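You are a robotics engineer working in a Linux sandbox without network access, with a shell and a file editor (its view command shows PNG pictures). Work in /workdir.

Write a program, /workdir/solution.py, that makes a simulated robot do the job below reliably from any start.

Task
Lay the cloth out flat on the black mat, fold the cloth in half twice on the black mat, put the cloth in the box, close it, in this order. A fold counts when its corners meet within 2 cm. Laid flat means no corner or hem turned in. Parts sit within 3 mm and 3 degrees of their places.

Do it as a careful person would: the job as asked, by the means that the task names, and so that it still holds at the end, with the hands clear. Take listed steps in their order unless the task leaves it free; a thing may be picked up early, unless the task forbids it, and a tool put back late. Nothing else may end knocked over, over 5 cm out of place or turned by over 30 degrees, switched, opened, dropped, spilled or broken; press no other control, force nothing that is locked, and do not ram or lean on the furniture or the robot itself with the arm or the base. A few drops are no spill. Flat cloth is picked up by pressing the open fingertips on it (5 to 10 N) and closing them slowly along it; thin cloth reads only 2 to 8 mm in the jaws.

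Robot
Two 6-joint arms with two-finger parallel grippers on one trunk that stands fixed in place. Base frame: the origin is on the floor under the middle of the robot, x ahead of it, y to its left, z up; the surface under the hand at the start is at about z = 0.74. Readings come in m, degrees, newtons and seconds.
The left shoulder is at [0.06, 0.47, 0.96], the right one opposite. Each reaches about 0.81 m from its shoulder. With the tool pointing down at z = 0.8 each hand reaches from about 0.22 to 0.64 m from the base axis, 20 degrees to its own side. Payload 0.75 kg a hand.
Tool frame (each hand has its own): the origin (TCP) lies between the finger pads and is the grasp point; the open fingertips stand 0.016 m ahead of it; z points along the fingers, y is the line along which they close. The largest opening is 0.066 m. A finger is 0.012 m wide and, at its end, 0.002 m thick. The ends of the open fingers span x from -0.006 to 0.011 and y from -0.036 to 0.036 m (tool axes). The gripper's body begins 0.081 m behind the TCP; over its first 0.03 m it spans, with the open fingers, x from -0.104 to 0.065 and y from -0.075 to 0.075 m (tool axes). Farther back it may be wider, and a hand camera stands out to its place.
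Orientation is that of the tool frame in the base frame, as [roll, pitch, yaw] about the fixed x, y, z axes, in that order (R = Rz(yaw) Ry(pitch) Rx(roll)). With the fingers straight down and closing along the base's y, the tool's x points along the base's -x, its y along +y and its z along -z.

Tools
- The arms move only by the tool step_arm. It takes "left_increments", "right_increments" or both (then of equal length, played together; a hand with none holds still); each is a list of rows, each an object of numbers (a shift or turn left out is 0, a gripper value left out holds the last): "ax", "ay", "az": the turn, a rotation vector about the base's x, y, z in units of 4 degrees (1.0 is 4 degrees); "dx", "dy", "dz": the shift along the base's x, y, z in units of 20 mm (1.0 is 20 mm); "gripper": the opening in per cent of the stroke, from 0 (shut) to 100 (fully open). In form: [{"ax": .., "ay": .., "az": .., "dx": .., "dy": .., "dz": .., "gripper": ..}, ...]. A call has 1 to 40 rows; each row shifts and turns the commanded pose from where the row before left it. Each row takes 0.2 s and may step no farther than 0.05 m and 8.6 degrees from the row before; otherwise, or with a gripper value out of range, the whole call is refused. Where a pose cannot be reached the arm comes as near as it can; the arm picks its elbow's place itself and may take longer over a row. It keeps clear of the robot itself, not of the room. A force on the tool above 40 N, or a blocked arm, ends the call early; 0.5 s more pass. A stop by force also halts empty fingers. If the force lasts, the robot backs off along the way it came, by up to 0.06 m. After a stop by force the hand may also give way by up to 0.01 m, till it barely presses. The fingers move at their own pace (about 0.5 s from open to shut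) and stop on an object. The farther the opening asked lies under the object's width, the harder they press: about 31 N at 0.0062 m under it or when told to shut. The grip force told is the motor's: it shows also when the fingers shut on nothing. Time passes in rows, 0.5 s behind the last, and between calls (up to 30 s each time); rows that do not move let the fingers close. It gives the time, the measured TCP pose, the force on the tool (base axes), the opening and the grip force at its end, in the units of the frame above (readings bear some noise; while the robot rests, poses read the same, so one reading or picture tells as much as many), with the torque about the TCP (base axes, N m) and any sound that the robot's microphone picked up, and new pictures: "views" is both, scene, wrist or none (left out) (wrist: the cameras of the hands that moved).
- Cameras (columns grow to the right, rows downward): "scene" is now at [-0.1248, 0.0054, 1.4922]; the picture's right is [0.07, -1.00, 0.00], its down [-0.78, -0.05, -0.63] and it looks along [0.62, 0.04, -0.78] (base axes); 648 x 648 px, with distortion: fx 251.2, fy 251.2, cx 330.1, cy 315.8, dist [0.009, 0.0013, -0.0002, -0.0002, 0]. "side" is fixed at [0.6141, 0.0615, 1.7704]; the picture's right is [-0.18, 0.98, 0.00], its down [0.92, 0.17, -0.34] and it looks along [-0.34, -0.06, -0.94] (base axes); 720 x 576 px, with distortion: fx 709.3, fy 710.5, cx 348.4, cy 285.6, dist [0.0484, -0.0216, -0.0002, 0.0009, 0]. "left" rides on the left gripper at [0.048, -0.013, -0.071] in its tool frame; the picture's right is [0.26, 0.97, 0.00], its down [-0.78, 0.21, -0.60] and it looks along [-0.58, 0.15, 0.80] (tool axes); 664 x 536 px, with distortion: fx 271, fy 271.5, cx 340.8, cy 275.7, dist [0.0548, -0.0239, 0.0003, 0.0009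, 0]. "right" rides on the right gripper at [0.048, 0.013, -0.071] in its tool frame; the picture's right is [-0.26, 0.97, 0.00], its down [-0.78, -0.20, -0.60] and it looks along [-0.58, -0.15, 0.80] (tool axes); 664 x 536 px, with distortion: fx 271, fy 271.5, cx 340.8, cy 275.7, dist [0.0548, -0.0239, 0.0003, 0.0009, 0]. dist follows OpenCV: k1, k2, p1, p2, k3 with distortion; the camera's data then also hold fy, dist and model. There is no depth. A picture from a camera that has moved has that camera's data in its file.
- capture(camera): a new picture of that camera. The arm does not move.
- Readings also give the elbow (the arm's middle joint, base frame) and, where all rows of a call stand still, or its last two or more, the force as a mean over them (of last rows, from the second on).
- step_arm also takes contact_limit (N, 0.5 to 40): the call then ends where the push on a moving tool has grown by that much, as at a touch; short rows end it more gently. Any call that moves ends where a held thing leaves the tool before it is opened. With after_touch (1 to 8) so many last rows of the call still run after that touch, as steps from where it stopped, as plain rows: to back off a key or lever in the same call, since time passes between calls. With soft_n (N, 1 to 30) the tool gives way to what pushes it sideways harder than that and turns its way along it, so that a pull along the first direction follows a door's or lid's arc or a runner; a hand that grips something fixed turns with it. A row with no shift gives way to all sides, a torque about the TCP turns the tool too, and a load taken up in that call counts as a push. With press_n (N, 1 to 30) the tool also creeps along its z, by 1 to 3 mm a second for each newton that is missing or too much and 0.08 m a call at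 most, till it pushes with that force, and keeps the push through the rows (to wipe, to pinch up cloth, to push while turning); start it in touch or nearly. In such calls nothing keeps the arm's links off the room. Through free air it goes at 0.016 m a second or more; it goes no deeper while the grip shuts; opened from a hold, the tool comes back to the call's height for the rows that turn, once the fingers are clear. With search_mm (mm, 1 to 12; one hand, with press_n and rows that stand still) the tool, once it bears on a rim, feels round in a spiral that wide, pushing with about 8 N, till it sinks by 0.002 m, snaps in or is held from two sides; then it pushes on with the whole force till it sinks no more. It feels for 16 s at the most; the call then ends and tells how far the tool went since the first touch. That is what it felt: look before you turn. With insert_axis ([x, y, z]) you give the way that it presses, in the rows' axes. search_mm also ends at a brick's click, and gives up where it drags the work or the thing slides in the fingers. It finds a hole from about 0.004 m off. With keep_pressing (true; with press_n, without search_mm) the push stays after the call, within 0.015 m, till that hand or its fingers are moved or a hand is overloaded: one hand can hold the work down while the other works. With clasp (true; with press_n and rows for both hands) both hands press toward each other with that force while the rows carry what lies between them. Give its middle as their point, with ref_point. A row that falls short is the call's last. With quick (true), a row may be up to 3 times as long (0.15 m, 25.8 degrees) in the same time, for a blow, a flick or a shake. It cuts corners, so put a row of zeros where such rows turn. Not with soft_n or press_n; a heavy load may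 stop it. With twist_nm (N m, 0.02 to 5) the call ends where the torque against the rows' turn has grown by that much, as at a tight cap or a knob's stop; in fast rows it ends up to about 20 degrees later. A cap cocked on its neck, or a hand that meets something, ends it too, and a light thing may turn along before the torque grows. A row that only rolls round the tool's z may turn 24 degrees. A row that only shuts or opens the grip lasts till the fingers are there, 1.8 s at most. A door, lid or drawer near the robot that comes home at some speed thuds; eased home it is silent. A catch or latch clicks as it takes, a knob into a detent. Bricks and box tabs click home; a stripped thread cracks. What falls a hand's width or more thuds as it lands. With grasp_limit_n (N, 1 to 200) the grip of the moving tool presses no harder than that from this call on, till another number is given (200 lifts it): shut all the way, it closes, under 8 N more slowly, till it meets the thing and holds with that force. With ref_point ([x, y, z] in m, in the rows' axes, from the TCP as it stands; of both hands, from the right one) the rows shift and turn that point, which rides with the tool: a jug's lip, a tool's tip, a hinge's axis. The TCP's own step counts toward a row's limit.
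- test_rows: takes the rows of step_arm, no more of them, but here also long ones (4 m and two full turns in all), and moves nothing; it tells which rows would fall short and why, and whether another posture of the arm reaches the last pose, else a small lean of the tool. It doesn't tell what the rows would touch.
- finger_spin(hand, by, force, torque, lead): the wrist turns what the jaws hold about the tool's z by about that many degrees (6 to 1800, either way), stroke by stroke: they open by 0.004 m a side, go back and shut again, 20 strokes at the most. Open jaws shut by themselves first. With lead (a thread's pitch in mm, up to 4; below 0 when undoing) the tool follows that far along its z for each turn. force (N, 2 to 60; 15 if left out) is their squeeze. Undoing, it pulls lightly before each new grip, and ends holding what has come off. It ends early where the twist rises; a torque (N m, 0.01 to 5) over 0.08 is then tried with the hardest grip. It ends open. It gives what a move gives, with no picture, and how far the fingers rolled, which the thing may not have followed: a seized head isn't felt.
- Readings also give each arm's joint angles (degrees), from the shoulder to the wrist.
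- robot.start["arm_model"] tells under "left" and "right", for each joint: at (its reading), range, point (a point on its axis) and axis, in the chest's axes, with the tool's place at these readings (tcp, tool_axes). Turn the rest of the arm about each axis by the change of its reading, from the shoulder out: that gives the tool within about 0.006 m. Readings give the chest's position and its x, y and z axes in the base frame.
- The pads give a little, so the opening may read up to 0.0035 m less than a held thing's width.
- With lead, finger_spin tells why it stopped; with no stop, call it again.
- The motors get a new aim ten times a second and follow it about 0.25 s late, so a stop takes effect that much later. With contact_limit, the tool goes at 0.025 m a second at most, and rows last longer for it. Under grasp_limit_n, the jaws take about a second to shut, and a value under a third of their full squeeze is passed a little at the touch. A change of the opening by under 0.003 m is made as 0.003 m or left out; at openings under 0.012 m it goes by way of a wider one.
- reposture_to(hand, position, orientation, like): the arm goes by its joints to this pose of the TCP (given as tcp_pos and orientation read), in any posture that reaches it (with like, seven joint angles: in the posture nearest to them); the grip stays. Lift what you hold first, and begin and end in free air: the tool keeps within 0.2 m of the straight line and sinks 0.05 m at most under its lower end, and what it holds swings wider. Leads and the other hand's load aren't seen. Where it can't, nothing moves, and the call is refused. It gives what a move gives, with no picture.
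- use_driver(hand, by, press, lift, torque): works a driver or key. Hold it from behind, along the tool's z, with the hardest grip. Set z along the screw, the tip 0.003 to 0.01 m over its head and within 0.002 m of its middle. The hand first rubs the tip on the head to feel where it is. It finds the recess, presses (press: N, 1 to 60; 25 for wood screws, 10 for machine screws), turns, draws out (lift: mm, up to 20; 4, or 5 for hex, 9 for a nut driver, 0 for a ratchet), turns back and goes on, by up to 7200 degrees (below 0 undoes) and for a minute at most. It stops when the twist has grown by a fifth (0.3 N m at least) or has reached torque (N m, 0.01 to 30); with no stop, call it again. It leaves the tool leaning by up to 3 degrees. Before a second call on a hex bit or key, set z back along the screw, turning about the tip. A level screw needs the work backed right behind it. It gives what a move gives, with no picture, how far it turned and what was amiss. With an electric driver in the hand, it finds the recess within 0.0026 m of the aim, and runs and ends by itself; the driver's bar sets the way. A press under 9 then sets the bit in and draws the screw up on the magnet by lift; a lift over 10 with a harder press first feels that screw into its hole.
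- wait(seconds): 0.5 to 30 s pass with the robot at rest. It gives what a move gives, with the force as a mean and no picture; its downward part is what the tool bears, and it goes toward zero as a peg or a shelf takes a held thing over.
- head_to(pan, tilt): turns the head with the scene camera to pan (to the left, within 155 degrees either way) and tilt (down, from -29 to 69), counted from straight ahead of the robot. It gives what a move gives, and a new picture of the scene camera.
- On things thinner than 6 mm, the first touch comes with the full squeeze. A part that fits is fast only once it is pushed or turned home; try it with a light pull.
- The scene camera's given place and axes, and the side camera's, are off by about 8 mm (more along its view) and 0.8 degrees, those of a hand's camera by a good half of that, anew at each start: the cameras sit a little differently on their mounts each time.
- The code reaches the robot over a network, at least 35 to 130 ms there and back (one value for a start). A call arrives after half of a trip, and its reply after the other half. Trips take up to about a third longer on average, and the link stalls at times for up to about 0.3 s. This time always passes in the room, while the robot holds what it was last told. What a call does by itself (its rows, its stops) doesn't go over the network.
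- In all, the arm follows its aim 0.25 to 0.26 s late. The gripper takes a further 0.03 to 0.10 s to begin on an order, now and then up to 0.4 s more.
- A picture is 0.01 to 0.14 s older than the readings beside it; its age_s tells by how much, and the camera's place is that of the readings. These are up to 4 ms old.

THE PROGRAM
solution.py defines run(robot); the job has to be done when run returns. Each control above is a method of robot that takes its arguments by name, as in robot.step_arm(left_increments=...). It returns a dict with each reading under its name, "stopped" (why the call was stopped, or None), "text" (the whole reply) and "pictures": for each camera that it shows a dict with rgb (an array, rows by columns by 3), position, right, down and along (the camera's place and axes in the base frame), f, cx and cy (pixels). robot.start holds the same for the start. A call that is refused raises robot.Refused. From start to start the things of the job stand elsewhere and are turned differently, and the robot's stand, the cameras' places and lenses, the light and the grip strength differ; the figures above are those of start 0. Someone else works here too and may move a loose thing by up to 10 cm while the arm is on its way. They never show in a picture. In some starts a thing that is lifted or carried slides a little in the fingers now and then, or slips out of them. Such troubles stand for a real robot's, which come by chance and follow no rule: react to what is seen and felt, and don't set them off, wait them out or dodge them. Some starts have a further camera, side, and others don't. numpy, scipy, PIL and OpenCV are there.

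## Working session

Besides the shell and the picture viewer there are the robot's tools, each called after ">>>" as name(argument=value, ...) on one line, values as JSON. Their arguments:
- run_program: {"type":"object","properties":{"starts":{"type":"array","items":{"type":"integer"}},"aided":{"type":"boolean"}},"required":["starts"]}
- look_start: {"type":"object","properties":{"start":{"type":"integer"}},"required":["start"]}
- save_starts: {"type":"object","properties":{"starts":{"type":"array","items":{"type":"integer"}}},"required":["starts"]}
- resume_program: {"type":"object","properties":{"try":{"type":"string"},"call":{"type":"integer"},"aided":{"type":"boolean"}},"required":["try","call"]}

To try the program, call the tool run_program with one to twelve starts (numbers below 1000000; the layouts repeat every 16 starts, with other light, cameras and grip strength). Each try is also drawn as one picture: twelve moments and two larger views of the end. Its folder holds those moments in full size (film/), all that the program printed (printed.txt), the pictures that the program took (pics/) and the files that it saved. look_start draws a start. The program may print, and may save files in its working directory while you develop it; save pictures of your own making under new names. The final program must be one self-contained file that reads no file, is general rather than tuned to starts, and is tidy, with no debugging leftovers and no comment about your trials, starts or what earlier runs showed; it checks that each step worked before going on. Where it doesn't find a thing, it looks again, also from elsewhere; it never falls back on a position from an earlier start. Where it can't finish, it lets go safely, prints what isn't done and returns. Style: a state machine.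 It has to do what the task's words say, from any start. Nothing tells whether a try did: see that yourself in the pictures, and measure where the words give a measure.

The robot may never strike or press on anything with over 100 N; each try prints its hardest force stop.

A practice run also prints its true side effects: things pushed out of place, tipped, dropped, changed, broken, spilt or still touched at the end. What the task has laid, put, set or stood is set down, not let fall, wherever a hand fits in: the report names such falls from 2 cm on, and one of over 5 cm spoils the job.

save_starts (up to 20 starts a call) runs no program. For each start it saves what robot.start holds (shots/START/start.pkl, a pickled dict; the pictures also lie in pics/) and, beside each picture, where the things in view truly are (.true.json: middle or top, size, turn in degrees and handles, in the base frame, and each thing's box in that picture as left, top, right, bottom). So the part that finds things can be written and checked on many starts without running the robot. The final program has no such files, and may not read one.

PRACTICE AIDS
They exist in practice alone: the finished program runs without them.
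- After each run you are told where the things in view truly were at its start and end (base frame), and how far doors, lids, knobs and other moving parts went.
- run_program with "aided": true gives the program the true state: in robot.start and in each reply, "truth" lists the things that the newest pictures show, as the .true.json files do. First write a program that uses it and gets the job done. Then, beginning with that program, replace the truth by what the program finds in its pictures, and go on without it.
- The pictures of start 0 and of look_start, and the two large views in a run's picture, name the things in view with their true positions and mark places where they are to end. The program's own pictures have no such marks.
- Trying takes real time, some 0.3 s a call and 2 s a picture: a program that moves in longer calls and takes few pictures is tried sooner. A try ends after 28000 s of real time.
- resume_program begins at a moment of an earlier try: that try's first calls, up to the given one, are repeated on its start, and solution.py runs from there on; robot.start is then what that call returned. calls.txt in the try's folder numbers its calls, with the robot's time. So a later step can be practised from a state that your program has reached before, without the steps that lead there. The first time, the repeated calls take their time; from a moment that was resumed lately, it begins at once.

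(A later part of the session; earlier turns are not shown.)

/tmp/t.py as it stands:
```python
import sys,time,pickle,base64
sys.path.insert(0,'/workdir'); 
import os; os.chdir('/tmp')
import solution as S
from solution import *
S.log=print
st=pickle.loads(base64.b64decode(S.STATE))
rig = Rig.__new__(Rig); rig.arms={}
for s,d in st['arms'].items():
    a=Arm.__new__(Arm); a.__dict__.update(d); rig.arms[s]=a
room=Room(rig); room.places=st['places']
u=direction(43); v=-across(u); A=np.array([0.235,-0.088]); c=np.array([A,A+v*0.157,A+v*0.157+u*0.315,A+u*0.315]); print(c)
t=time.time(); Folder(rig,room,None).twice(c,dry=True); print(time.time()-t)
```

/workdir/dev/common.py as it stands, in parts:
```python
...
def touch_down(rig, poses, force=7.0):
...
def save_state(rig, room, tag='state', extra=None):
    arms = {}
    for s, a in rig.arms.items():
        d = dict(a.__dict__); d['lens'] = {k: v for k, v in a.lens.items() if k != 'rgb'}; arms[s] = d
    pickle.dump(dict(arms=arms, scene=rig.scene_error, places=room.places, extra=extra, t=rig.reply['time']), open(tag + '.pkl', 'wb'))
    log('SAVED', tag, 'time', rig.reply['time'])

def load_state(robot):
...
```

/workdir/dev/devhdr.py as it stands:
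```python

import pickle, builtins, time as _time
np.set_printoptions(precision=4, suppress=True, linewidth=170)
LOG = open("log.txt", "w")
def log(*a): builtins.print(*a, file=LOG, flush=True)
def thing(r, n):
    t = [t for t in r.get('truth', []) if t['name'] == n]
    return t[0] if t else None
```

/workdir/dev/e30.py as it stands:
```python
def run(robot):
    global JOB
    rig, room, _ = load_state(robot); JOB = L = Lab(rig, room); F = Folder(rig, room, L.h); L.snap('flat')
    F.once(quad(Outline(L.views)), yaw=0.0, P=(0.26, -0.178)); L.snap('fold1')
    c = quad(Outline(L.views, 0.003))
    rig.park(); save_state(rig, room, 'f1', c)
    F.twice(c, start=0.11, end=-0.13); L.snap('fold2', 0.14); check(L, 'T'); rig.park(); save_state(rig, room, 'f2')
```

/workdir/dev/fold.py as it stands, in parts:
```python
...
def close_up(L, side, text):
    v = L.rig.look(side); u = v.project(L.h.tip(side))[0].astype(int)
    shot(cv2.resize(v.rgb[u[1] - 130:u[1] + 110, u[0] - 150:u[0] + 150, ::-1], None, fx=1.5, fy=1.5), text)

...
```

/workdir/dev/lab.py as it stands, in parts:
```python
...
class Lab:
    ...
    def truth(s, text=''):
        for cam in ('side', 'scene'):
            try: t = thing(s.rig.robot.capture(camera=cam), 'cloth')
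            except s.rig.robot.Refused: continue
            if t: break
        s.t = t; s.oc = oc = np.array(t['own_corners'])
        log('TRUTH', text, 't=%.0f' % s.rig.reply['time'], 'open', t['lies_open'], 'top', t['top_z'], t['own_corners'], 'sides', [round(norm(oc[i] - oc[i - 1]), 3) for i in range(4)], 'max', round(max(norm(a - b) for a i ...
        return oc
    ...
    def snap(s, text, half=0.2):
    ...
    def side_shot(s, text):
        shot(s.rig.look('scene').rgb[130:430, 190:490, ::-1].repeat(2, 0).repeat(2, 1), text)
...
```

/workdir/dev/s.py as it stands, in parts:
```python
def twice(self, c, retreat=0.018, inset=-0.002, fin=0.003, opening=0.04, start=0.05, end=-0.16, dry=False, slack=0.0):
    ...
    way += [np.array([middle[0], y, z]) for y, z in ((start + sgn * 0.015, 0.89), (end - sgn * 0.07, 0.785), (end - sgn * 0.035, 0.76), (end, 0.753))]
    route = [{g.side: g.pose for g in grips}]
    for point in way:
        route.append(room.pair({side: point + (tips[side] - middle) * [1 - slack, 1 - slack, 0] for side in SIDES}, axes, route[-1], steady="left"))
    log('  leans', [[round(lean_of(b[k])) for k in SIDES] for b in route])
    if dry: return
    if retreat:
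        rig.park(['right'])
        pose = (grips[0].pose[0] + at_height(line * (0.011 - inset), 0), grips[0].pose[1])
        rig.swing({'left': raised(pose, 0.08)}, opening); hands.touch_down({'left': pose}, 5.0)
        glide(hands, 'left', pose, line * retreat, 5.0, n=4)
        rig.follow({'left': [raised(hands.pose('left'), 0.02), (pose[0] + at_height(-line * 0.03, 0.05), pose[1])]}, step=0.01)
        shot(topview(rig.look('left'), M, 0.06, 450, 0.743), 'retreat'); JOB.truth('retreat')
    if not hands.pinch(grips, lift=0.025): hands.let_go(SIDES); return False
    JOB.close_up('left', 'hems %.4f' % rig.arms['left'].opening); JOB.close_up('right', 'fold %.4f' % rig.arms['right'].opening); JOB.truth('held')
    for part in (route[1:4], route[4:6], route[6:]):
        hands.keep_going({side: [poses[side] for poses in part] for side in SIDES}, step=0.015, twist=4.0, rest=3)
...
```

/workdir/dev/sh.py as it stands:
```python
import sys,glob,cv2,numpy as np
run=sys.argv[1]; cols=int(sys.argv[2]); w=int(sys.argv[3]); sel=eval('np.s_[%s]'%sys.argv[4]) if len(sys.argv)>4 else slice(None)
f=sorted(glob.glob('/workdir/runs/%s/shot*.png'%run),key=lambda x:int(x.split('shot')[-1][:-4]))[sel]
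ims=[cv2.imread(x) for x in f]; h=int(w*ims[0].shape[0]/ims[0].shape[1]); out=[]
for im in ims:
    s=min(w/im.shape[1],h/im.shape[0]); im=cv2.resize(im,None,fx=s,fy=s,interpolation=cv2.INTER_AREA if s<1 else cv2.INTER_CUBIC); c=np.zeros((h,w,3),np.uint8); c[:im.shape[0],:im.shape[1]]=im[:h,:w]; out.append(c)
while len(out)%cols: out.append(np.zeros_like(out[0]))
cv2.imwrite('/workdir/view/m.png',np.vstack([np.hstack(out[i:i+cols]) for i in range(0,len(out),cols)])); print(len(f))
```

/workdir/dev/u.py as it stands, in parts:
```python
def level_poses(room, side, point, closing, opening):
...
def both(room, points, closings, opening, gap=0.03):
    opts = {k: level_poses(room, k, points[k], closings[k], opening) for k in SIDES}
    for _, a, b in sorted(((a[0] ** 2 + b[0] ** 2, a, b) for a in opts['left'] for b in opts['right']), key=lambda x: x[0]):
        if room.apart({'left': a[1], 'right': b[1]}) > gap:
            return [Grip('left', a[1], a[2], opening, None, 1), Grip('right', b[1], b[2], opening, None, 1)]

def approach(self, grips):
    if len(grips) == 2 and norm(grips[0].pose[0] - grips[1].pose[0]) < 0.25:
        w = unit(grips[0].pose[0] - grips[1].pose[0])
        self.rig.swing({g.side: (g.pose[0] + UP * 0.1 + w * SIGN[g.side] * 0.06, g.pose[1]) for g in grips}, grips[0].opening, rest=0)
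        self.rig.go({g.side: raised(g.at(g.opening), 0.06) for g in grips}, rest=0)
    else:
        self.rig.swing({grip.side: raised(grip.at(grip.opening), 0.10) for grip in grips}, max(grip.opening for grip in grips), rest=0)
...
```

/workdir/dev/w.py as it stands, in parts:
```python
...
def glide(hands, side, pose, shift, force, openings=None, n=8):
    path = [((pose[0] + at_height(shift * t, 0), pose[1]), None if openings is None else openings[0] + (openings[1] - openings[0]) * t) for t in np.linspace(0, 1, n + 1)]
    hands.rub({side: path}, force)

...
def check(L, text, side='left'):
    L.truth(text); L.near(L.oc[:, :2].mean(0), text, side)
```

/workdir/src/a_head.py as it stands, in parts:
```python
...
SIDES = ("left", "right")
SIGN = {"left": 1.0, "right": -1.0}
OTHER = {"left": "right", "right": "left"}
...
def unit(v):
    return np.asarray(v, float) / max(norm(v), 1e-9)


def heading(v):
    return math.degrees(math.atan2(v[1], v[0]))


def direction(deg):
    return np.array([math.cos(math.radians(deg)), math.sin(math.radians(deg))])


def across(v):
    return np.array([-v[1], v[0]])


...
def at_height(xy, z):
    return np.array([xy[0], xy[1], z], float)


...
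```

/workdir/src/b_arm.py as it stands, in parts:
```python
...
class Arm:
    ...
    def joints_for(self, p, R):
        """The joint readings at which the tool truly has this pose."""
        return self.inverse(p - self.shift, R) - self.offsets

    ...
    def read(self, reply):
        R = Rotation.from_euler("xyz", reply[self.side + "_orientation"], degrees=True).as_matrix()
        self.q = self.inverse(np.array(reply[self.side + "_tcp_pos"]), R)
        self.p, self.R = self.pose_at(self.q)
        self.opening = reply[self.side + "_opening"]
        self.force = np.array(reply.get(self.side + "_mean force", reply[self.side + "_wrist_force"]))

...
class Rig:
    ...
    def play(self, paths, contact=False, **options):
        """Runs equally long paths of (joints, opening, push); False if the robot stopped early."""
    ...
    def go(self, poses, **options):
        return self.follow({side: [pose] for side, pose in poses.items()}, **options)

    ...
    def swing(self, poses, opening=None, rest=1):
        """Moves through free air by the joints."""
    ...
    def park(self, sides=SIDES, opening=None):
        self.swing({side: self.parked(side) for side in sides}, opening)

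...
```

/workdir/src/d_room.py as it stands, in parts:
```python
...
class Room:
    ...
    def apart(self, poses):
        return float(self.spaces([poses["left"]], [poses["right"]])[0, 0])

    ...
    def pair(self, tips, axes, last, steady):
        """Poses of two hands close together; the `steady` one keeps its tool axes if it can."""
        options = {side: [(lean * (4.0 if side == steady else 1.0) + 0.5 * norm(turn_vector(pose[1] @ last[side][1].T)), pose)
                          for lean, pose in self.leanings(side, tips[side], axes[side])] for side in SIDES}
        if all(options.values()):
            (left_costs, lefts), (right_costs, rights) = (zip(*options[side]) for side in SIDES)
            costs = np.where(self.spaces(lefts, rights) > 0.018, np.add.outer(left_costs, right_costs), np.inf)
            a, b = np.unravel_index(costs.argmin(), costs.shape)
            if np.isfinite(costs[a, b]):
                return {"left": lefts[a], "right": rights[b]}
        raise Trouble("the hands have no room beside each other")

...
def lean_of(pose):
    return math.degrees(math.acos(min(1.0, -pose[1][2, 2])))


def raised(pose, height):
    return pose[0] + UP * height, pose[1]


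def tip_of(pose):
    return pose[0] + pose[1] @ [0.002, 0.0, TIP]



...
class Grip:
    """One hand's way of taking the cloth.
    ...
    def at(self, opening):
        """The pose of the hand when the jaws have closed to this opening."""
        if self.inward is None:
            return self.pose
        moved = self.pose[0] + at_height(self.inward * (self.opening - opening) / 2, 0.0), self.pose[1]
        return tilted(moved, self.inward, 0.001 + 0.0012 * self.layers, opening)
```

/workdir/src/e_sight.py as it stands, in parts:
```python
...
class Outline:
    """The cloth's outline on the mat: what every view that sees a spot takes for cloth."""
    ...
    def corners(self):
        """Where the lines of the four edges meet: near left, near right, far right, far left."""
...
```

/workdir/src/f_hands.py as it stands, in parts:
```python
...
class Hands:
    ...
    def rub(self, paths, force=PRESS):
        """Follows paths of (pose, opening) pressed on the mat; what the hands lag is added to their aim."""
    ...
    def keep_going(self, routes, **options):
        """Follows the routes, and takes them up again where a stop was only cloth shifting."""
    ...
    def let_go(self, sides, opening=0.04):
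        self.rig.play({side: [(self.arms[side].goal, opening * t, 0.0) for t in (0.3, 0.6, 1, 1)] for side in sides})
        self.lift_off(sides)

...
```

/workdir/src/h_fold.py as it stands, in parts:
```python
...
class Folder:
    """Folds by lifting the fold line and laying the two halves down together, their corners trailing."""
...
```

```bash
cd /workdir; sed -i 's/line \* (0.011 - inset)/line * 0.008/' dev/s.py; sed -i 's/F.twice(c, start=0.11, end=-0.13)/F.twice(c, start=0.10, end=-0.14, inset=0.008, retreat=0.02)/' dev/e30.py; dev/mkr.sh 035_start7 flat dev/lab.py dev/z.py dev/w.py dev/v.py dev/u.py dev/s.py dev/e30.py
```

```text
time 451.8
270 451.8 s step_arm
271 451.8 s capture
built
```

>>> resume_program(try="035_start7", call=271, aided=true)

```text
start 7: the program ran to its end; ended at 558 s after 72 calls; force stops 0; side effects: none; picture: runs/049_start7/film.png
truly, at the start (base frame, m): cloth middle [0.44, -0.002, 0.765], its own corners [[0.339, 0.046, 0.741], [0.424, -0.017, 0.741], [0.452, -0.08, 0.758], [0.436, 0.087, 0.741]], 22% lying open; black mat top [0.483, -0.02, 0.74], turned -90.0 degrees; box top [0.452, 0.231, 0.744], turned 157.0 degrees; cloth box middle [0.452, 0.231, 0.77], turned 157.0 degrees; box lid middle [0.443, -0.403, 0.759], turned -180.0 degrees
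truly, at the end (base frame, m): cloth middle [0.35, -0.018, 0.744], its own corners [[0.281, 0.138, 0.741], [0.284, 0.128, 0.743], [0.279, -0.165, 0.747], [0.279, -0.171, 0.741]], 48% lying open; black mat top [0.483, -0.02, 0.74], turned -90.0 degrees; box top [0.41, 0.386, 0.744], turned 158.0 degrees; cloth box middle [0.41, 0.386, 0.77], turned 158.0 degrees; box lid middle [0.358, -0.471, 0.759], turned -180.0 degrees; swabs carton middle [0.723, 0.433, 0.845], turned -92.0 degrees
```

```bash
cd /workdir; cut -c1-220 runs/049_start7/log.txt; python3 dev/sh.py 049_start7 5 360
```

```text
TRUTH flat t=456 open 1.0 top 0.755 [[0.583, 0.026, 0.749], [0.288, 0.015, 0.741], [0.281, -0.295, 0.741], [0.591, -0.28, 0.754]] sides [0.306, 0.295, 0.31, 0.311] max 0.441
QUAD [[0.27, 0.018], [0.282, -0.296], [0.595, -0.288], [0.587, 0.029]] [0.317, 0.314, 0.314, 0.318]
    rub {'left': [0.6, -0.0, 0.2, 0.0247, 15], 'right': [0.1, -1.0, -3.2, 0.0238, 13]}
   STOP t=474 stopped in row 2 (right hand): the held thing left the tool; the commanded pose is now the measured one
    rub {'left': [0.7, 0.1, -0.6, 0.0029, 1], 'right': [0.4, -0.6, -3.6, 0.0024, 5]}
    rub {'left': [0.6, 0.1, -0.6, 0.0029, 2], 'right': [0.4, -0.6, -3.7, 0.0024, 3]}
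  PINCH {'left': (0.0029, 3), 'right': (0.0024, 0)}
apart [0.063, 0.069, 0.057, 0.057, 0.057, 0.057, 0.057, 0.057, 0.057]
leans {'left': [3, 6, 0, 0, 0, 0, 0, 0, 0], 'right': [0, 0, 0, 0, 0, 0, 0, 0, 0]}
TRUTH hang1 t=484 open 0.11 top 0.945 [[0.218, 0.138, 0.793], [0.204, 0.135, 0.795], [0.19, -0.174, 0.78], [0.207, -0.169, 0.781]] sides [0.307, 0.014, 0.31, 0.018] max 0.314
TRUTH fold1 t=496 open 0.5 top 0.755 [[0.278, 0.139, 0.741], [0.277, 0.138, 0.743], [0.27, -0.177, 0.743], [0.277, -0.176, 0.741]] sides [0.315, 0.002, 0.315, 0.007] max 0.316
QUAD [[0.262, 0.139], [0.268, -0.178], [0.424, -0.178], [0.424, 0.132]] [0.162, 0.317, 0.156, 0.31]
SAVED f1 time 503.9
grips [(91, 18, array([-73.,  59.,  65.,  23.,  53., -82.])), (91, 0, array([52., 74., 33., -1., 73., 52.]))] 0.03566426140802815
  leans [[18, 0], [18, 0], [18, 6], [18, 28], [18, 28], [18, 0], [16, 0], [19, 0]]
    rub {'left': [11.3, 4.7, -1.0, 0.0396, 10]}
    rub {'left': [-0.9, -0.3, -0.8, 0.0401, 4]}
TRUTH retreat t=518 open 0.48 top 0.758 [[0.278, 0.139, 0.741], [0.275, 0.132, 0.741], [0.268, -0.166, 0.75], [0.275, -0.171, 0.741]] sides [0.31, 0.008, 0.298, 0.012] max 0.31
   STOP t=531 stopped in row 2 (right hand): the held thing left the tool; the commanded pose is now the measured one
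    rub {'left': [1.4, -0.4, 1.4, 0.0199, 8], 'right': [1.2, -0.2, -3.6, 0.019, -1]}
    rub {'left': [2.5, -0.9, 1.3, 0.0, 2], 'right': [0.9, -0.1, -3.6, 0.0067, 3]}
    rub {'left': [1.5, -0.4, 1.4, 0.0, 2], 'right': [0.8, -0.1, -3.7, 0.0067, 2]}
  PINCH {'left': (0.0, 18), 'right': (0.0024, 0)}
TRUTH fold2 t=544 open 0.48 top 0.767 [[0.281, 0.138, 0.741], [0.284, 0.128, 0.743], [0.279, -0.165, 0.747], [0.279, -0.171, 0.741]] sides [0.309, 0.011, 0.293, 0.008] max 0.309
TRUTH T t=548 open 0.48 top 0.767 [[0.281, 0.138, 0.741], [0.284, 0.128, 0.743], [0.279, -0.165, 0.747], [0.279, -0.171, 0.741]] sides [0.309, 0.011, 0.293, 0.008] max 0.309
SAVED f2 time 558.1
5
```

View /workdir/view/m.png

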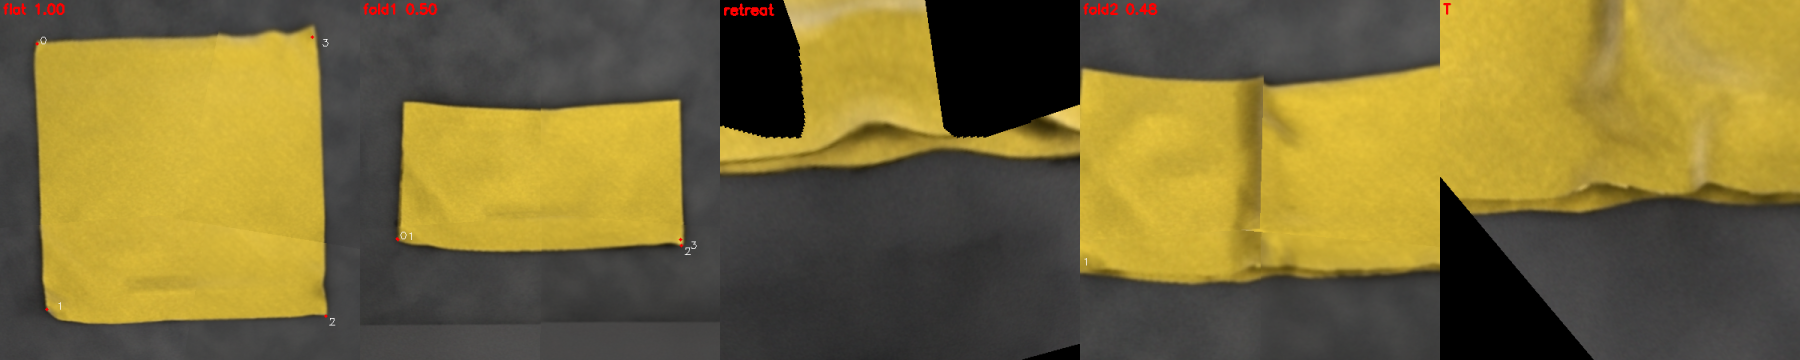

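```bash
cd /workdir; cat > dev/e31.py <<'E'
def trial(L, side, g, force, text, lift=0.04):
    h, rig = L.h, L.rig
    h.approach([g]); rig.play({side: [(rig.arms[side].goal, g.opening, 0.0)]})
    h.touch_down({side: g.at(g.opening)}, force); log('z', (rig.arms[side].p - g.at(g.opening)[0]) * 1000, rig.arms[side].force)
    L.close_up(side, 'down')
    h.rub({side: [(g.at(o), o) for o in np.linspace(g.opening, 0.0, 13)]}, force)
    h.keep_going({side: [raised(g.at(0.0), lift)]}, step=0.01)
    L.truth('%s %.4f' % (text, rig.arms[side].opening)); L.close_up(side, text)
    rig.go({side: raised(g.at(0.0), 0.008)}, step=0.01); h.let_go([side])

def run(robot):
    global JOB
    rig, room, c = load_state(robot); JOB = L = Lab(rig, room); oc = L.truth('f1')[:, :2]
    for side, p, closing, lean, force in (('right', oc[2] + [0.018, 0.04], 90, 30, 9.0), ('left', oc[1] + [0.018, -0.04], 90, 18, 14.0), ('right', np.array([0.28, -0.04]), 90, 36, 16.0)):
        rig.park([OTHER[side]])
        l, pose, cl = min(level_poses(room, side, p, closing, 0.05), key=lambda o: abs(o[0] - lean))
        trial(L, side, Grip(side, pose, cl, 0.05, None, 1), force, 'lean %d %d' % (l, force), 0.05)
E
dev/mkr.sh 049_start7 f1 dev/lab.py dev/z.py dev/w.py dev/v.py dev/u.py dev/t.py dev/e31.py
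```

```text
time 503.9
305 503.9 s step_arm
built
```

>>> resume_program(try="049_start7", call=305, aided=true)

```text
start 7: the program ran to its end; ended at 586 s after 60 calls; force stops 0; side effects: none; picture: runs/050_start7/film.png
truly, at the start (base frame, m): cloth middle [0.44, -0.002, 0.765], its own corners [[0.339, 0.046, 0.741], [0.424, -0.017, 0.741], [0.452, -0.08, 0.758], [0.436, 0.087, 0.741]], 22% lying open; black mat top [0.483, -0.02, 0.74], turned -90.0 degrees; box top [0.452, 0.231, 0.744], turned 157.0 degrees; cloth box middle [0.452, 0.231, 0.77], turned 157.0 degrees; box lid middle [0.443, -0.403, 0.759], turned -180.0 degrees
truly, at the end (base frame, m): cloth middle [0.334, -0.019, 0.745], its own corners [[0.27, 0.121, 0.741], [0.256, 0.1, 0.741], [0.241, -0.133, 0.741], [0.275, -0.17, 0.741]], 48% lying open; black mat top [0.483, -0.02, 0.74], turned -90.0 degrees; box top [0.41, 0.386, 0.744], turned 158.0 degrees; cloth box middle [0.41, 0.386, 0.77], turned 158.0 degrees; box lid middle [0.358, -0.471, 0.759], turned -180.0 degrees
```

```bash
cd /workdir; cut -c1-220 runs/050_start7/log.txt; python3 dev/sh.py 050_start7 6 300
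```

```text
TRUTH f1 t=505 open 0.5 top 0.755 [[0.278, 0.139, 0.741], [0.277, 0.138, 0.743], [0.27, -0.177, 0.743], [0.277, -0.176, 0.741]] sides [0.315, 0.002, 0.315, 0.007] max 0.316
z [-0.0117  0.5434  1.877 ] [ 4.2  4.4 18.5]
   STOP t=516 stopped in row 4 (right hand): the held thing left the tool; the commanded pose is now the measured one
    rub {'right': [-3.2, 1.5, -2.5, 0.0317, 4]}
    rub {'right': [-1.7, 1.3, -2.2, 0.0156, -1]}
    rub {'right': [0.6, -0.5, -2.7, 0.0024, 0]}
    rub {'right': [0.6, -0.3, -2.8, 0.0024, 0]}
TRUTH lean 30 9 0.0024 t=523 open 0.47 top 0.812 [[0.278, 0.139, 0.741], [0.257, 0.108, 0.741], [0.268, -0.139, 0.774], [0.278, -0.174, 0.741]] sides [0.313, 0.037, 0.249, 0.049] max 0.313
z [ 0.6415  1.783  -1.1921] [ 0.9 -3.1 19.9]
   STOP t=541 stopped in row 2 (left hand): the held thing left the tool; the commanded pose is now the measured one
    rub {'left': [-0.8, 0.6, 0.9, 0.0336, 13]}
    rub {'left': [-1.2, -0.1, 0.9, 0.0156, 3]}
    rub {'left': [-1.0, -1.5, 0.9, 0.0084, 1]}
    rub {'left': [-1.1, -1.1, 0.9, 0.0084, 10]}
TRUTH lean 18 14 0.0084 t=548 open 0.46 top 0.825 [[0.271, 0.115, 0.741], [0.27, 0.112, 0.809], [0.266, -0.168, 0.741], [0.275, -0.171, 0.741]] sides [0.286, 0.068, 0.288, 0.009] max 0.291
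z [1.9538 0.6397 1.7658] [-10.8  -8.   22.3]
   STOP t=568 stopped in row 2 (right hand): the held thing left the tool; the commanded pose is now the measured one
    rub {'right': [-2.5, 0.9, -1.7, 0.0331, 15]}
    rub {'right': [-3.2, 1.8, -2.0, 0.0156, 6]}
    rub {'right': [-3.0, 2.5, -2.1, 0.0024, 5]}
    rub {'right': [-2.7, 1.5, -2.3, 0.0024, 3]}
TRUTH lean 36 16 0.0024 t=580 open 0.46 top 0.816 [[0.27, 0.121, 0.741], [0.256, 0.099, 0.741], [0.24, -0.132, 0.741], [0.275, -0.17, 0.741]] sides [0.291, 0.026, 0.232, 0.052] max 0.291
6
```

View /workdir/view/m.png

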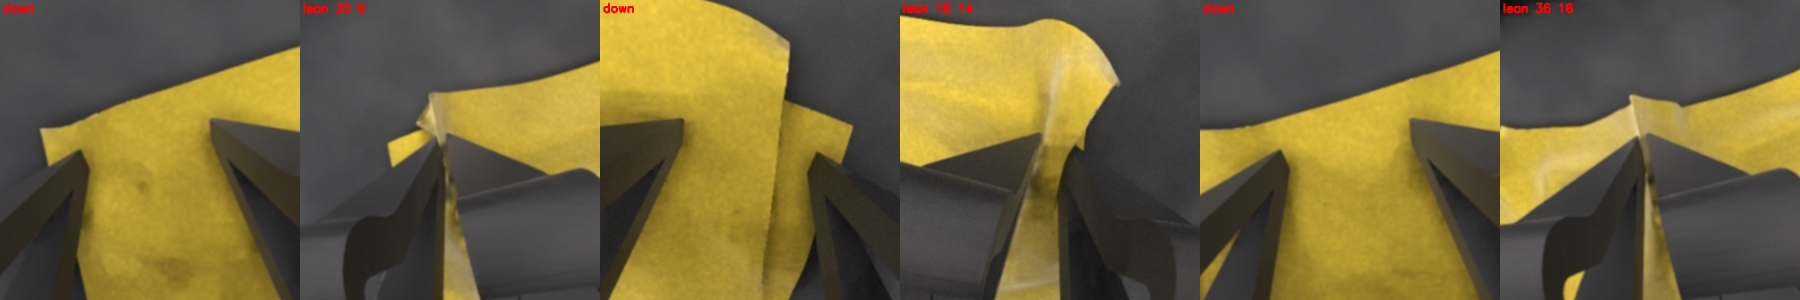

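```bash
cd /workdir; sed -i 's/self.spaces(lefts, rights) > 0.018/self.spaces(lefts, rights) > 0.012/' src/d_room.py; cat > dev/s.py <<'E'
def twice(self, M, C, along, retreat=0.022, inset=0.001, fin=0.003, opening=0.036, start=0.05, end=-0.16, dry=False, slack=0.0):
    hands, room, rig = self.hands, self.room, self.rig
    line = -across(along)
    pts = {'left': M + line * inset, 'right': C - line * fin}
    grips = both(room, pts, {k: heading(along) for k in SIDES}, opening, 0.014)
    log('grips', [(round(g.closing), round(lean_of(g.pose)), rig.arms[g.side].joints_for(*g.pose).round()) for g in grips], room.apart({g.side: g.pose for g in grips}))
    tips = {g.side: tip_of(g.pose) for g in grips}; axes = {g.side: g.pose[1] for g in grips}
    middle = (tips["left"] + tips["right"]) / 2
    sgn = np.sign(end - start)
    way = [at_height(middle, 0.79), at_height(middle, 0.92), np.array([middle[0], start, 0.92])]
    way += [np.array([middle[0], y, z]) for y, z in ((start + sgn * 0.015, 0.88), (end - sgn * 0.08, 0.785), (end - sgn * 0.04, 0.76), (end, 0.753))]
    route = [{g.side: g.pose for g in grips}]
    for point in way:
        route.append(room.pair({side: point + (tips[side] - middle) * [1 - slack, 1 - slack, 0] for side in SIDES}, axes, route[-1], steady="left"))
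    log('  leans', [[round(lean_of(b[k])) for k in SIDES] for b in route])
    if dry: return
    left, right = grips
    moved = lambda pose, d: (pose[0] + at_height(d, 0), pose[1])
    rig.park(['left'])
    pose = moved(right.pose, -line * (retreat + 0.008))
    rig.swing({'right': raised(pose, 0.08)}, opening); hands.touch_down({'right': pose}, 5.0)
    glide(hands, 'right', pose, line * retreat, 5.0, n=4); JOB.truth('retreat')
    log('apart', room.apart({'left': left.pose, 'right': hands.pose('right')}))
    rig.swing({'left': raised(moved(left.pose, -line * 0.02 + along * 0.04), 0.10)}, opening); rig.go({'left': raised(left.pose, 0.03)})
    hands.touch_down({'left': left.pose}); JOB.close_up('left', 'down')
    hands.rub({'left': [(left.pose, o) for o in np.linspace(opening, 0.0, 9)]}); JOB.close_up('left', 'shut %.4f' % rig.arms['left'].opening)
    hands.keep_going({'left': [raised(left.pose, 0.004)]})
    hands.keep_going({'right': [raised(hands.pose('right'), 0.012), raised(right.pose, 0.014)]}, step=0.008); JOB.close_up('right', 'lifted')
    hands.touch_down({'right': right.pose}); JOB.close_up('right', 'down')
    hands.rub({'right': [(right.pose, o) for o in np.linspace(opening, 0.0, 9)]})
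    hands.keep_going({g.side: [raised(g.pose, 0.03)] for g in grips}, step=0.01)
    JOB.close_up('left', 'hems %.4f' % rig.arms['left'].opening); JOB.close_up('right', 'fold %.4f' % rig.arms['right'].opening); JOB.truth('held')
    if not all(map(hands.holds, SIDES)): hands.let_go(SIDES); return False
    for part in (route[1:4], route[4:6], route[6:]):
        hands.keep_going({side: [poses[side] for poses in part] for side in SIDES}, step=0.015, twist=4.0, rest=3)
        JOB.truth('fold2 %s' % [rig.arms[k].opening for k in SIDES]); JOB.side_shot('f2')
    hands.let_go(SIDES, 0.035)
    rig.go({k: (hands.pose(k)[0] + [0, SIGN[k] * 0.08, 0.03], hands.pose(k)[1]) for k in SIDES}, rest=0)
    return True
Folder.twice = twice

def midline(o):
    c = o.corners(); along = unit(c[0] + c[3] - c[1] - c[2]); line = -across(along); mid = c.mean(0)
    q = o.rim[np.abs((o.rim - mid) @ along) < 0.025]; d = (q - mid) @ line
    M, C = mid + line * np.median(d[d < 0]), mid + line * np.median(d[d > 0]); log('MID', M, C, along)
    return M, C, along
E
cat > dev/e30.py <<'E'
def run(robot):
    global JOB
    rig, room, _ = load_state(robot); JOB = L = Lab(rig, room); F = Folder(rig, room, L.h); L.snap('f1')
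    F.twice(*midline(Outline(L.views, 0.003)), start=0.10, end=-0.14); L.snap('fold2', 0.14); check(L, 'T'); rig.park(); save_state(rig, room, 'f2')
E
dev/mkr.sh 049_start7 f1 dev/lab.py dev/z.py dev/w.py dev/v.py dev/u.py dev/s.py dev/e30.py
cat > /tmp/t2.py <<'E'
exec(open('/tmp/t.py').read().split('u=direction(43)')[0])
Folder(rig,room,None).twice(np.array([0.262,-0.02]),np.array([0.421,-0.02]),direction(91),dry=True,start=0.10,end=-0.14)
E
python3 /tmp/t2.py
```

```text
time 503.9
305 503.9 s step_arm
built
grips [(271, 0, array([-68.,  61.,  58.,   1.,  61., 116.])), (91, 0, array([52., 73., 35., -1., 71., 52.]))] 0.02103157947362995
  leans [[0, 0], [0, 0], [0, 0], [0, 28], [0, 20], [0, 0], [6, 0], [20, 0]]
```

>>> resume_program(try="049_start7", call=305, aided=true)

```text
start 7: the program ran to its end; ended at 591 s after 67 calls; force stops 0; side effects: none; picture: runs/051_start7/film.png
truly, at the start (base frame, m): cloth middle [0.44, -0.002, 0.765], its own corners [[0.339, 0.046, 0.741], [0.424, -0.017, 0.741], [0.452, -0.08, 0.758], [0.436, 0.087, 0.741]], 22% lying open; black mat top [0.483, -0.02, 0.74], turned -90.0 degrees; box top [0.452, 0.231, 0.744], turned 157.0 degrees; cloth box middle [0.452, 0.231, 0.77], turned 157.0 degrees; box lid middle [0.443, -0.403, 0.759], turned -180.0 degrees
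truly, at the end (base frame, m): cloth middle [0.354, -0.074, 0.749], its own corners [[0.282, 0.0, 0.741], [0.286, -0.009, 0.745], [0.302, 0.014, 0.744], [0.273, -0.004, 0.742]], 25% lying open; black mat top [0.483, -0.02, 0.74], turned -90.0 degrees; box top [0.41, 0.386, 0.744], turned 158.0 degrees; cloth box middle [0.41, 0.386, 0.77], turned 158.0 degrees; box lid middle [0.358, -0.471, 0.759], turned -180.0 degrees; swabs carton middle [0.723, 0.433, 0.845], turned -92.0 degrees
```

```bash
cd /workdir; cut -c1-220 runs/051_start7/log.txt; python3 dev/sh.py 051_start7 6 300
```

```text
TRUTH f1 t=506 open 0.5 top 0.755 [[0.278, 0.139, 0.741], [0.277, 0.138, 0.743], [0.27, -0.177, 0.743], [0.277, -0.176, 0.741]] sides [0.315, 0.002, 0.315, 0.007] max 0.316
MID [ 0.2646 -0.0228] [ 0.422  -0.0205] [-0.0144  0.9999]
grips [(271, 0, array([-68.,  62.,  57.,   1.,  62., 116.])), (91, 0, array([52., 73., 35., -1., 72., 52.]))] 0.019422164201693223
  leans [[0, 0], [0, 0], [0, 0], [0, 28], [0, 28], [0, 0], [6, 0], [20, 0]]
    rub {'right': [9.3, -5.9, -3.5, 0.0358, 9]}
    rub {'right': [1.8, -3.4, -3.6, 0.0355, 8]}
TRUTH retreat t=524 open 0.49 top 0.752 [[0.278, 0.139, 0.741], [0.281, 0.134, 0.743], [0.276, -0.17, 0.745], [0.277, -0.175, 0.741]] sides [0.314, 0.006, 0.304, 0.006] max 0.314
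apart 0.010698710859005568
    rub {'left': [0.3, 1.9, 0.2, 0.0168, 12]}
    rub {'left': [0.2, 0.4, 0.2, 0.0017, 6]}
    rub {'left': [0.2, 0.2, 0.2, 0.0017, 4]}
   STOP t=549 stopped in row 4 (right hand): the held thing left the tool; the commanded pose is now the measured one
    rub {'right': [-0.4, 0.9, -3.7, 0.0161, -1]}
    rub {'right': [2.2, -0.7, -5.3, 0.0019, 2]}
    rub {'right': [1.9, -0.9, -5.3, 0.0019, 3]}
TRUTH held t=554 open 0.45 top 0.793 [[0.269, 0.115, 0.741], [0.276, 0.107, 0.743], [0.28, -0.152, 0.749], [0.274, -0.157, 0.741]] sides [0.272, 0.011, 0.259, 0.011] max 0.272
TRUTH fold2 [0.0017, 0.0019] t=560 open 0.1 top 0.936 [[0.296, 0.102, 0.782], [0.303, 0.111, 0.797], [0.283, 0.09, 0.778], [0.272, 0.107, 0.782]] sides [0.025, 0.019, 0.035, 0.021] max 0.035
TRUTH fold2 [0.0017, 0.0019] t=564 open 0.24 top 0.807 [[0.287, 0.069, 0.741], [0.286, 0.065, 0.744], [0.286, 0.053, 0.741], [0.273, 0.058, 0.745]] sides [0.018, 0.005, 0.012, 0.014] max 0.018
TRUTH fold2 [0.0017, 0.0019] t=567 open 0.25 top 0.764 [[0.28, 0.004, 0.741], [0.283, -0.004, 0.745], [0.3, 0.017, 0.743], [0.271, -0.001, 0.742]] sides [0.01, 0.009, 0.027, 0.034] max 0.034
TRUTH fold2 t=578 open 0.25 top 0.767 [[0.282, 0.0, 0.741], [0.286, -0.009, 0.745], [0.302, 0.014, 0.744], [0.273, -0.004, 0.742]] sides [0.01, 0.011, 0.028, 0.034] max 0.034
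TRUTH T t=582 open 0.25 top 0.767 [[0.282, 0.0, 0.741], [0.286, -0.009, 0.745], [0.302, 0.014, 0.744], [0.273, -0.004, 0.742]] sides [0.01, 0.011, 0.028, 0.034] max 0.034
SAVED f2 time 590.5
12
```

View /workdir/view/m.png

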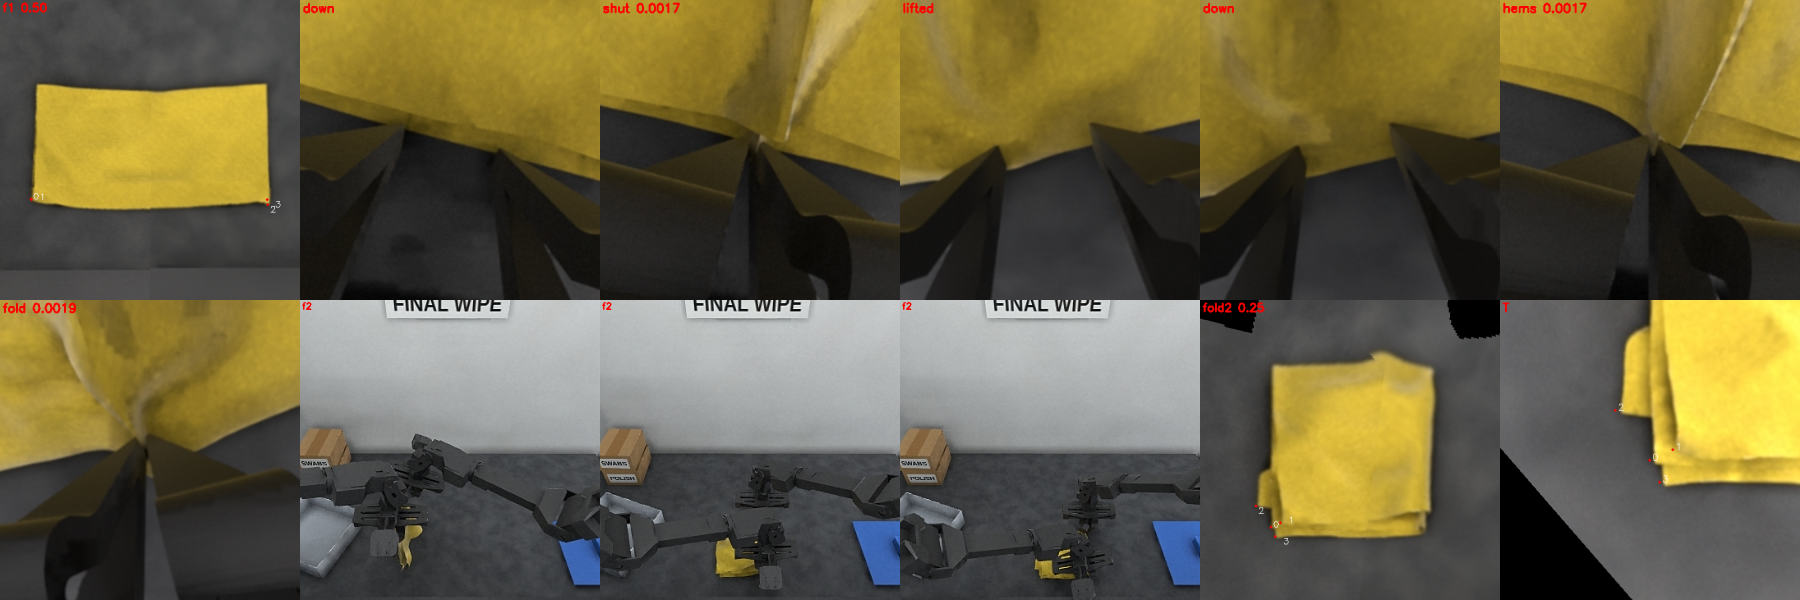

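```bash
cd /workdir; ls; ls src dev old; wc -l src/*.py dev/*.py; cat dev/mk.sh dev/mkr.sh
```

```text
__pycache__
dev
log.txt
old
pics
runs
shots
solution.py
src
start0
view
dev:
_state.py
cal1.py
cal2.py
cal3.py
common.py
cyc.py
devhdr.py
e1.py
e10.py
e11.py
e12.py
e13.py
e14.py
e15.py
e16.py
e17.py
e18.py
e19.py
e2.py
e20.py
e21.py
e22.py
e23.py
e24.py
e25.py
e26.py
e27.py
e28.py
e29.py
e3.py
e30.py
e31.py
e4.py
e5.py
e6.py
e7.py
e8.py
e9.py
fold.py
fr.py
fr2.py
hdr.py
kin.py
lab.py
lg
lib0.py
mk.sh
mkr.sh
mont.py
obs.py
off.py
s.py
sh.py
sh2.py
t.py
t_cal.py
t_col.py
t_handle.py
t_model.py
t_reach.py
u.py
v.py
w.py
x.py
y.py
z.py

old:
h_fold_v2.py
lab_v1.py
src_v1
z1.py

src:
a_head.py
b_arm.py
c_rigid.py
d_room.py
e_sight.py
f_hands.py
h_fold.py
    93 src/a_head.py
   295 src/b_arm.py
   207 src/c_rigid.py
   196 src/d_room.py
    88 src/e_sight.py
   130 src/f_hands.py
   108 src/h_fold.py
     1 dev/_state.py
    46 dev/cal1.py
    40 dev/cal2.py
    21 dev/cal3.py
   195 dev/common.py
    12 dev/cyc.py
     8 dev/devhdr.py
    17 dev/e1.py
    25 dev/e10.py
    23 dev/e11.py
    26 dev/e12.py
   125 dev/e13.py
    34 dev/e14.py
     9 dev/e15.py
     6 dev/e16.py
     5 dev/e17.py
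     7 dev/e18.py
     8 dev/e19.py
    17 dev/e2.py
     8 dev/e20.py
     7 dev/e21.py
     8 dev/e22.py
     5 dev/e23.py
     4 dev/e24.py
     8 dev/e25.py
     7 dev/e26.py
    21 dev/e27.py
     4 dev/e28.py
    20 dev/e29.py
    16 dev/e3.py
     4 dev/e30.py
    17 dev/e31.py
    14 dev/e4.py
    23 dev/e5.py
    41 dev/e6.py
    31 dev/e7.py
    23 dev/e8.py
    54 dev/e9.py
   129 dev/fold.py
    14 dev/fr.py
    21 dev/fr2.py
     3 dev/hdr.py
    19 dev/kin.py
    70 dev/lab.py
    73 dev/lib0.py
    15 dev/mont.py
    25 dev/obs.py
    13 dev/off.py
    46 dev/s.py
     8 dev/sh.py
     7 dev/sh2.py
    50 dev/t.py
    35 dev/t_cal.py
    15 dev/t_col.py
    12 dev/t_handle.py
    37 dev/t_model.py
    16 dev/t_reach.py
    53 dev/u.py
    29 dev/v.py
    33 dev/w.py
    34 dev/x.py
    22 dev/y.py
    91 dev/z.py
  2927 total
#!/bin/bash
cd /workdir; cat src/[a-y]_*.py dev/devhdr.py dev/common.py "$@" > solution.py; python3 -m py_compile solution.py && echo built
#!/bin/bash
# mkr.sh RUN TAG files...
cd /workdir; run=$1; tag=$2; shift; shift
python3 - <<P
import base64,pickle,re
b=open('runs/$run/$tag.pkl','rb').read(); t=pickle.loads(b)['t']
open('dev/_state.py','w').write('STATE=%r\n'%base64.b64encode(b).decode())
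print('time',t)
for l in open('runs/$run/calls.txt'):
    if re.search(r'\b%s\b'%re.escape('%.1f'%t),l[:60]): print(l[:100].rstrip())
P
dev/mk.sh dev/_state.py "$@"
```

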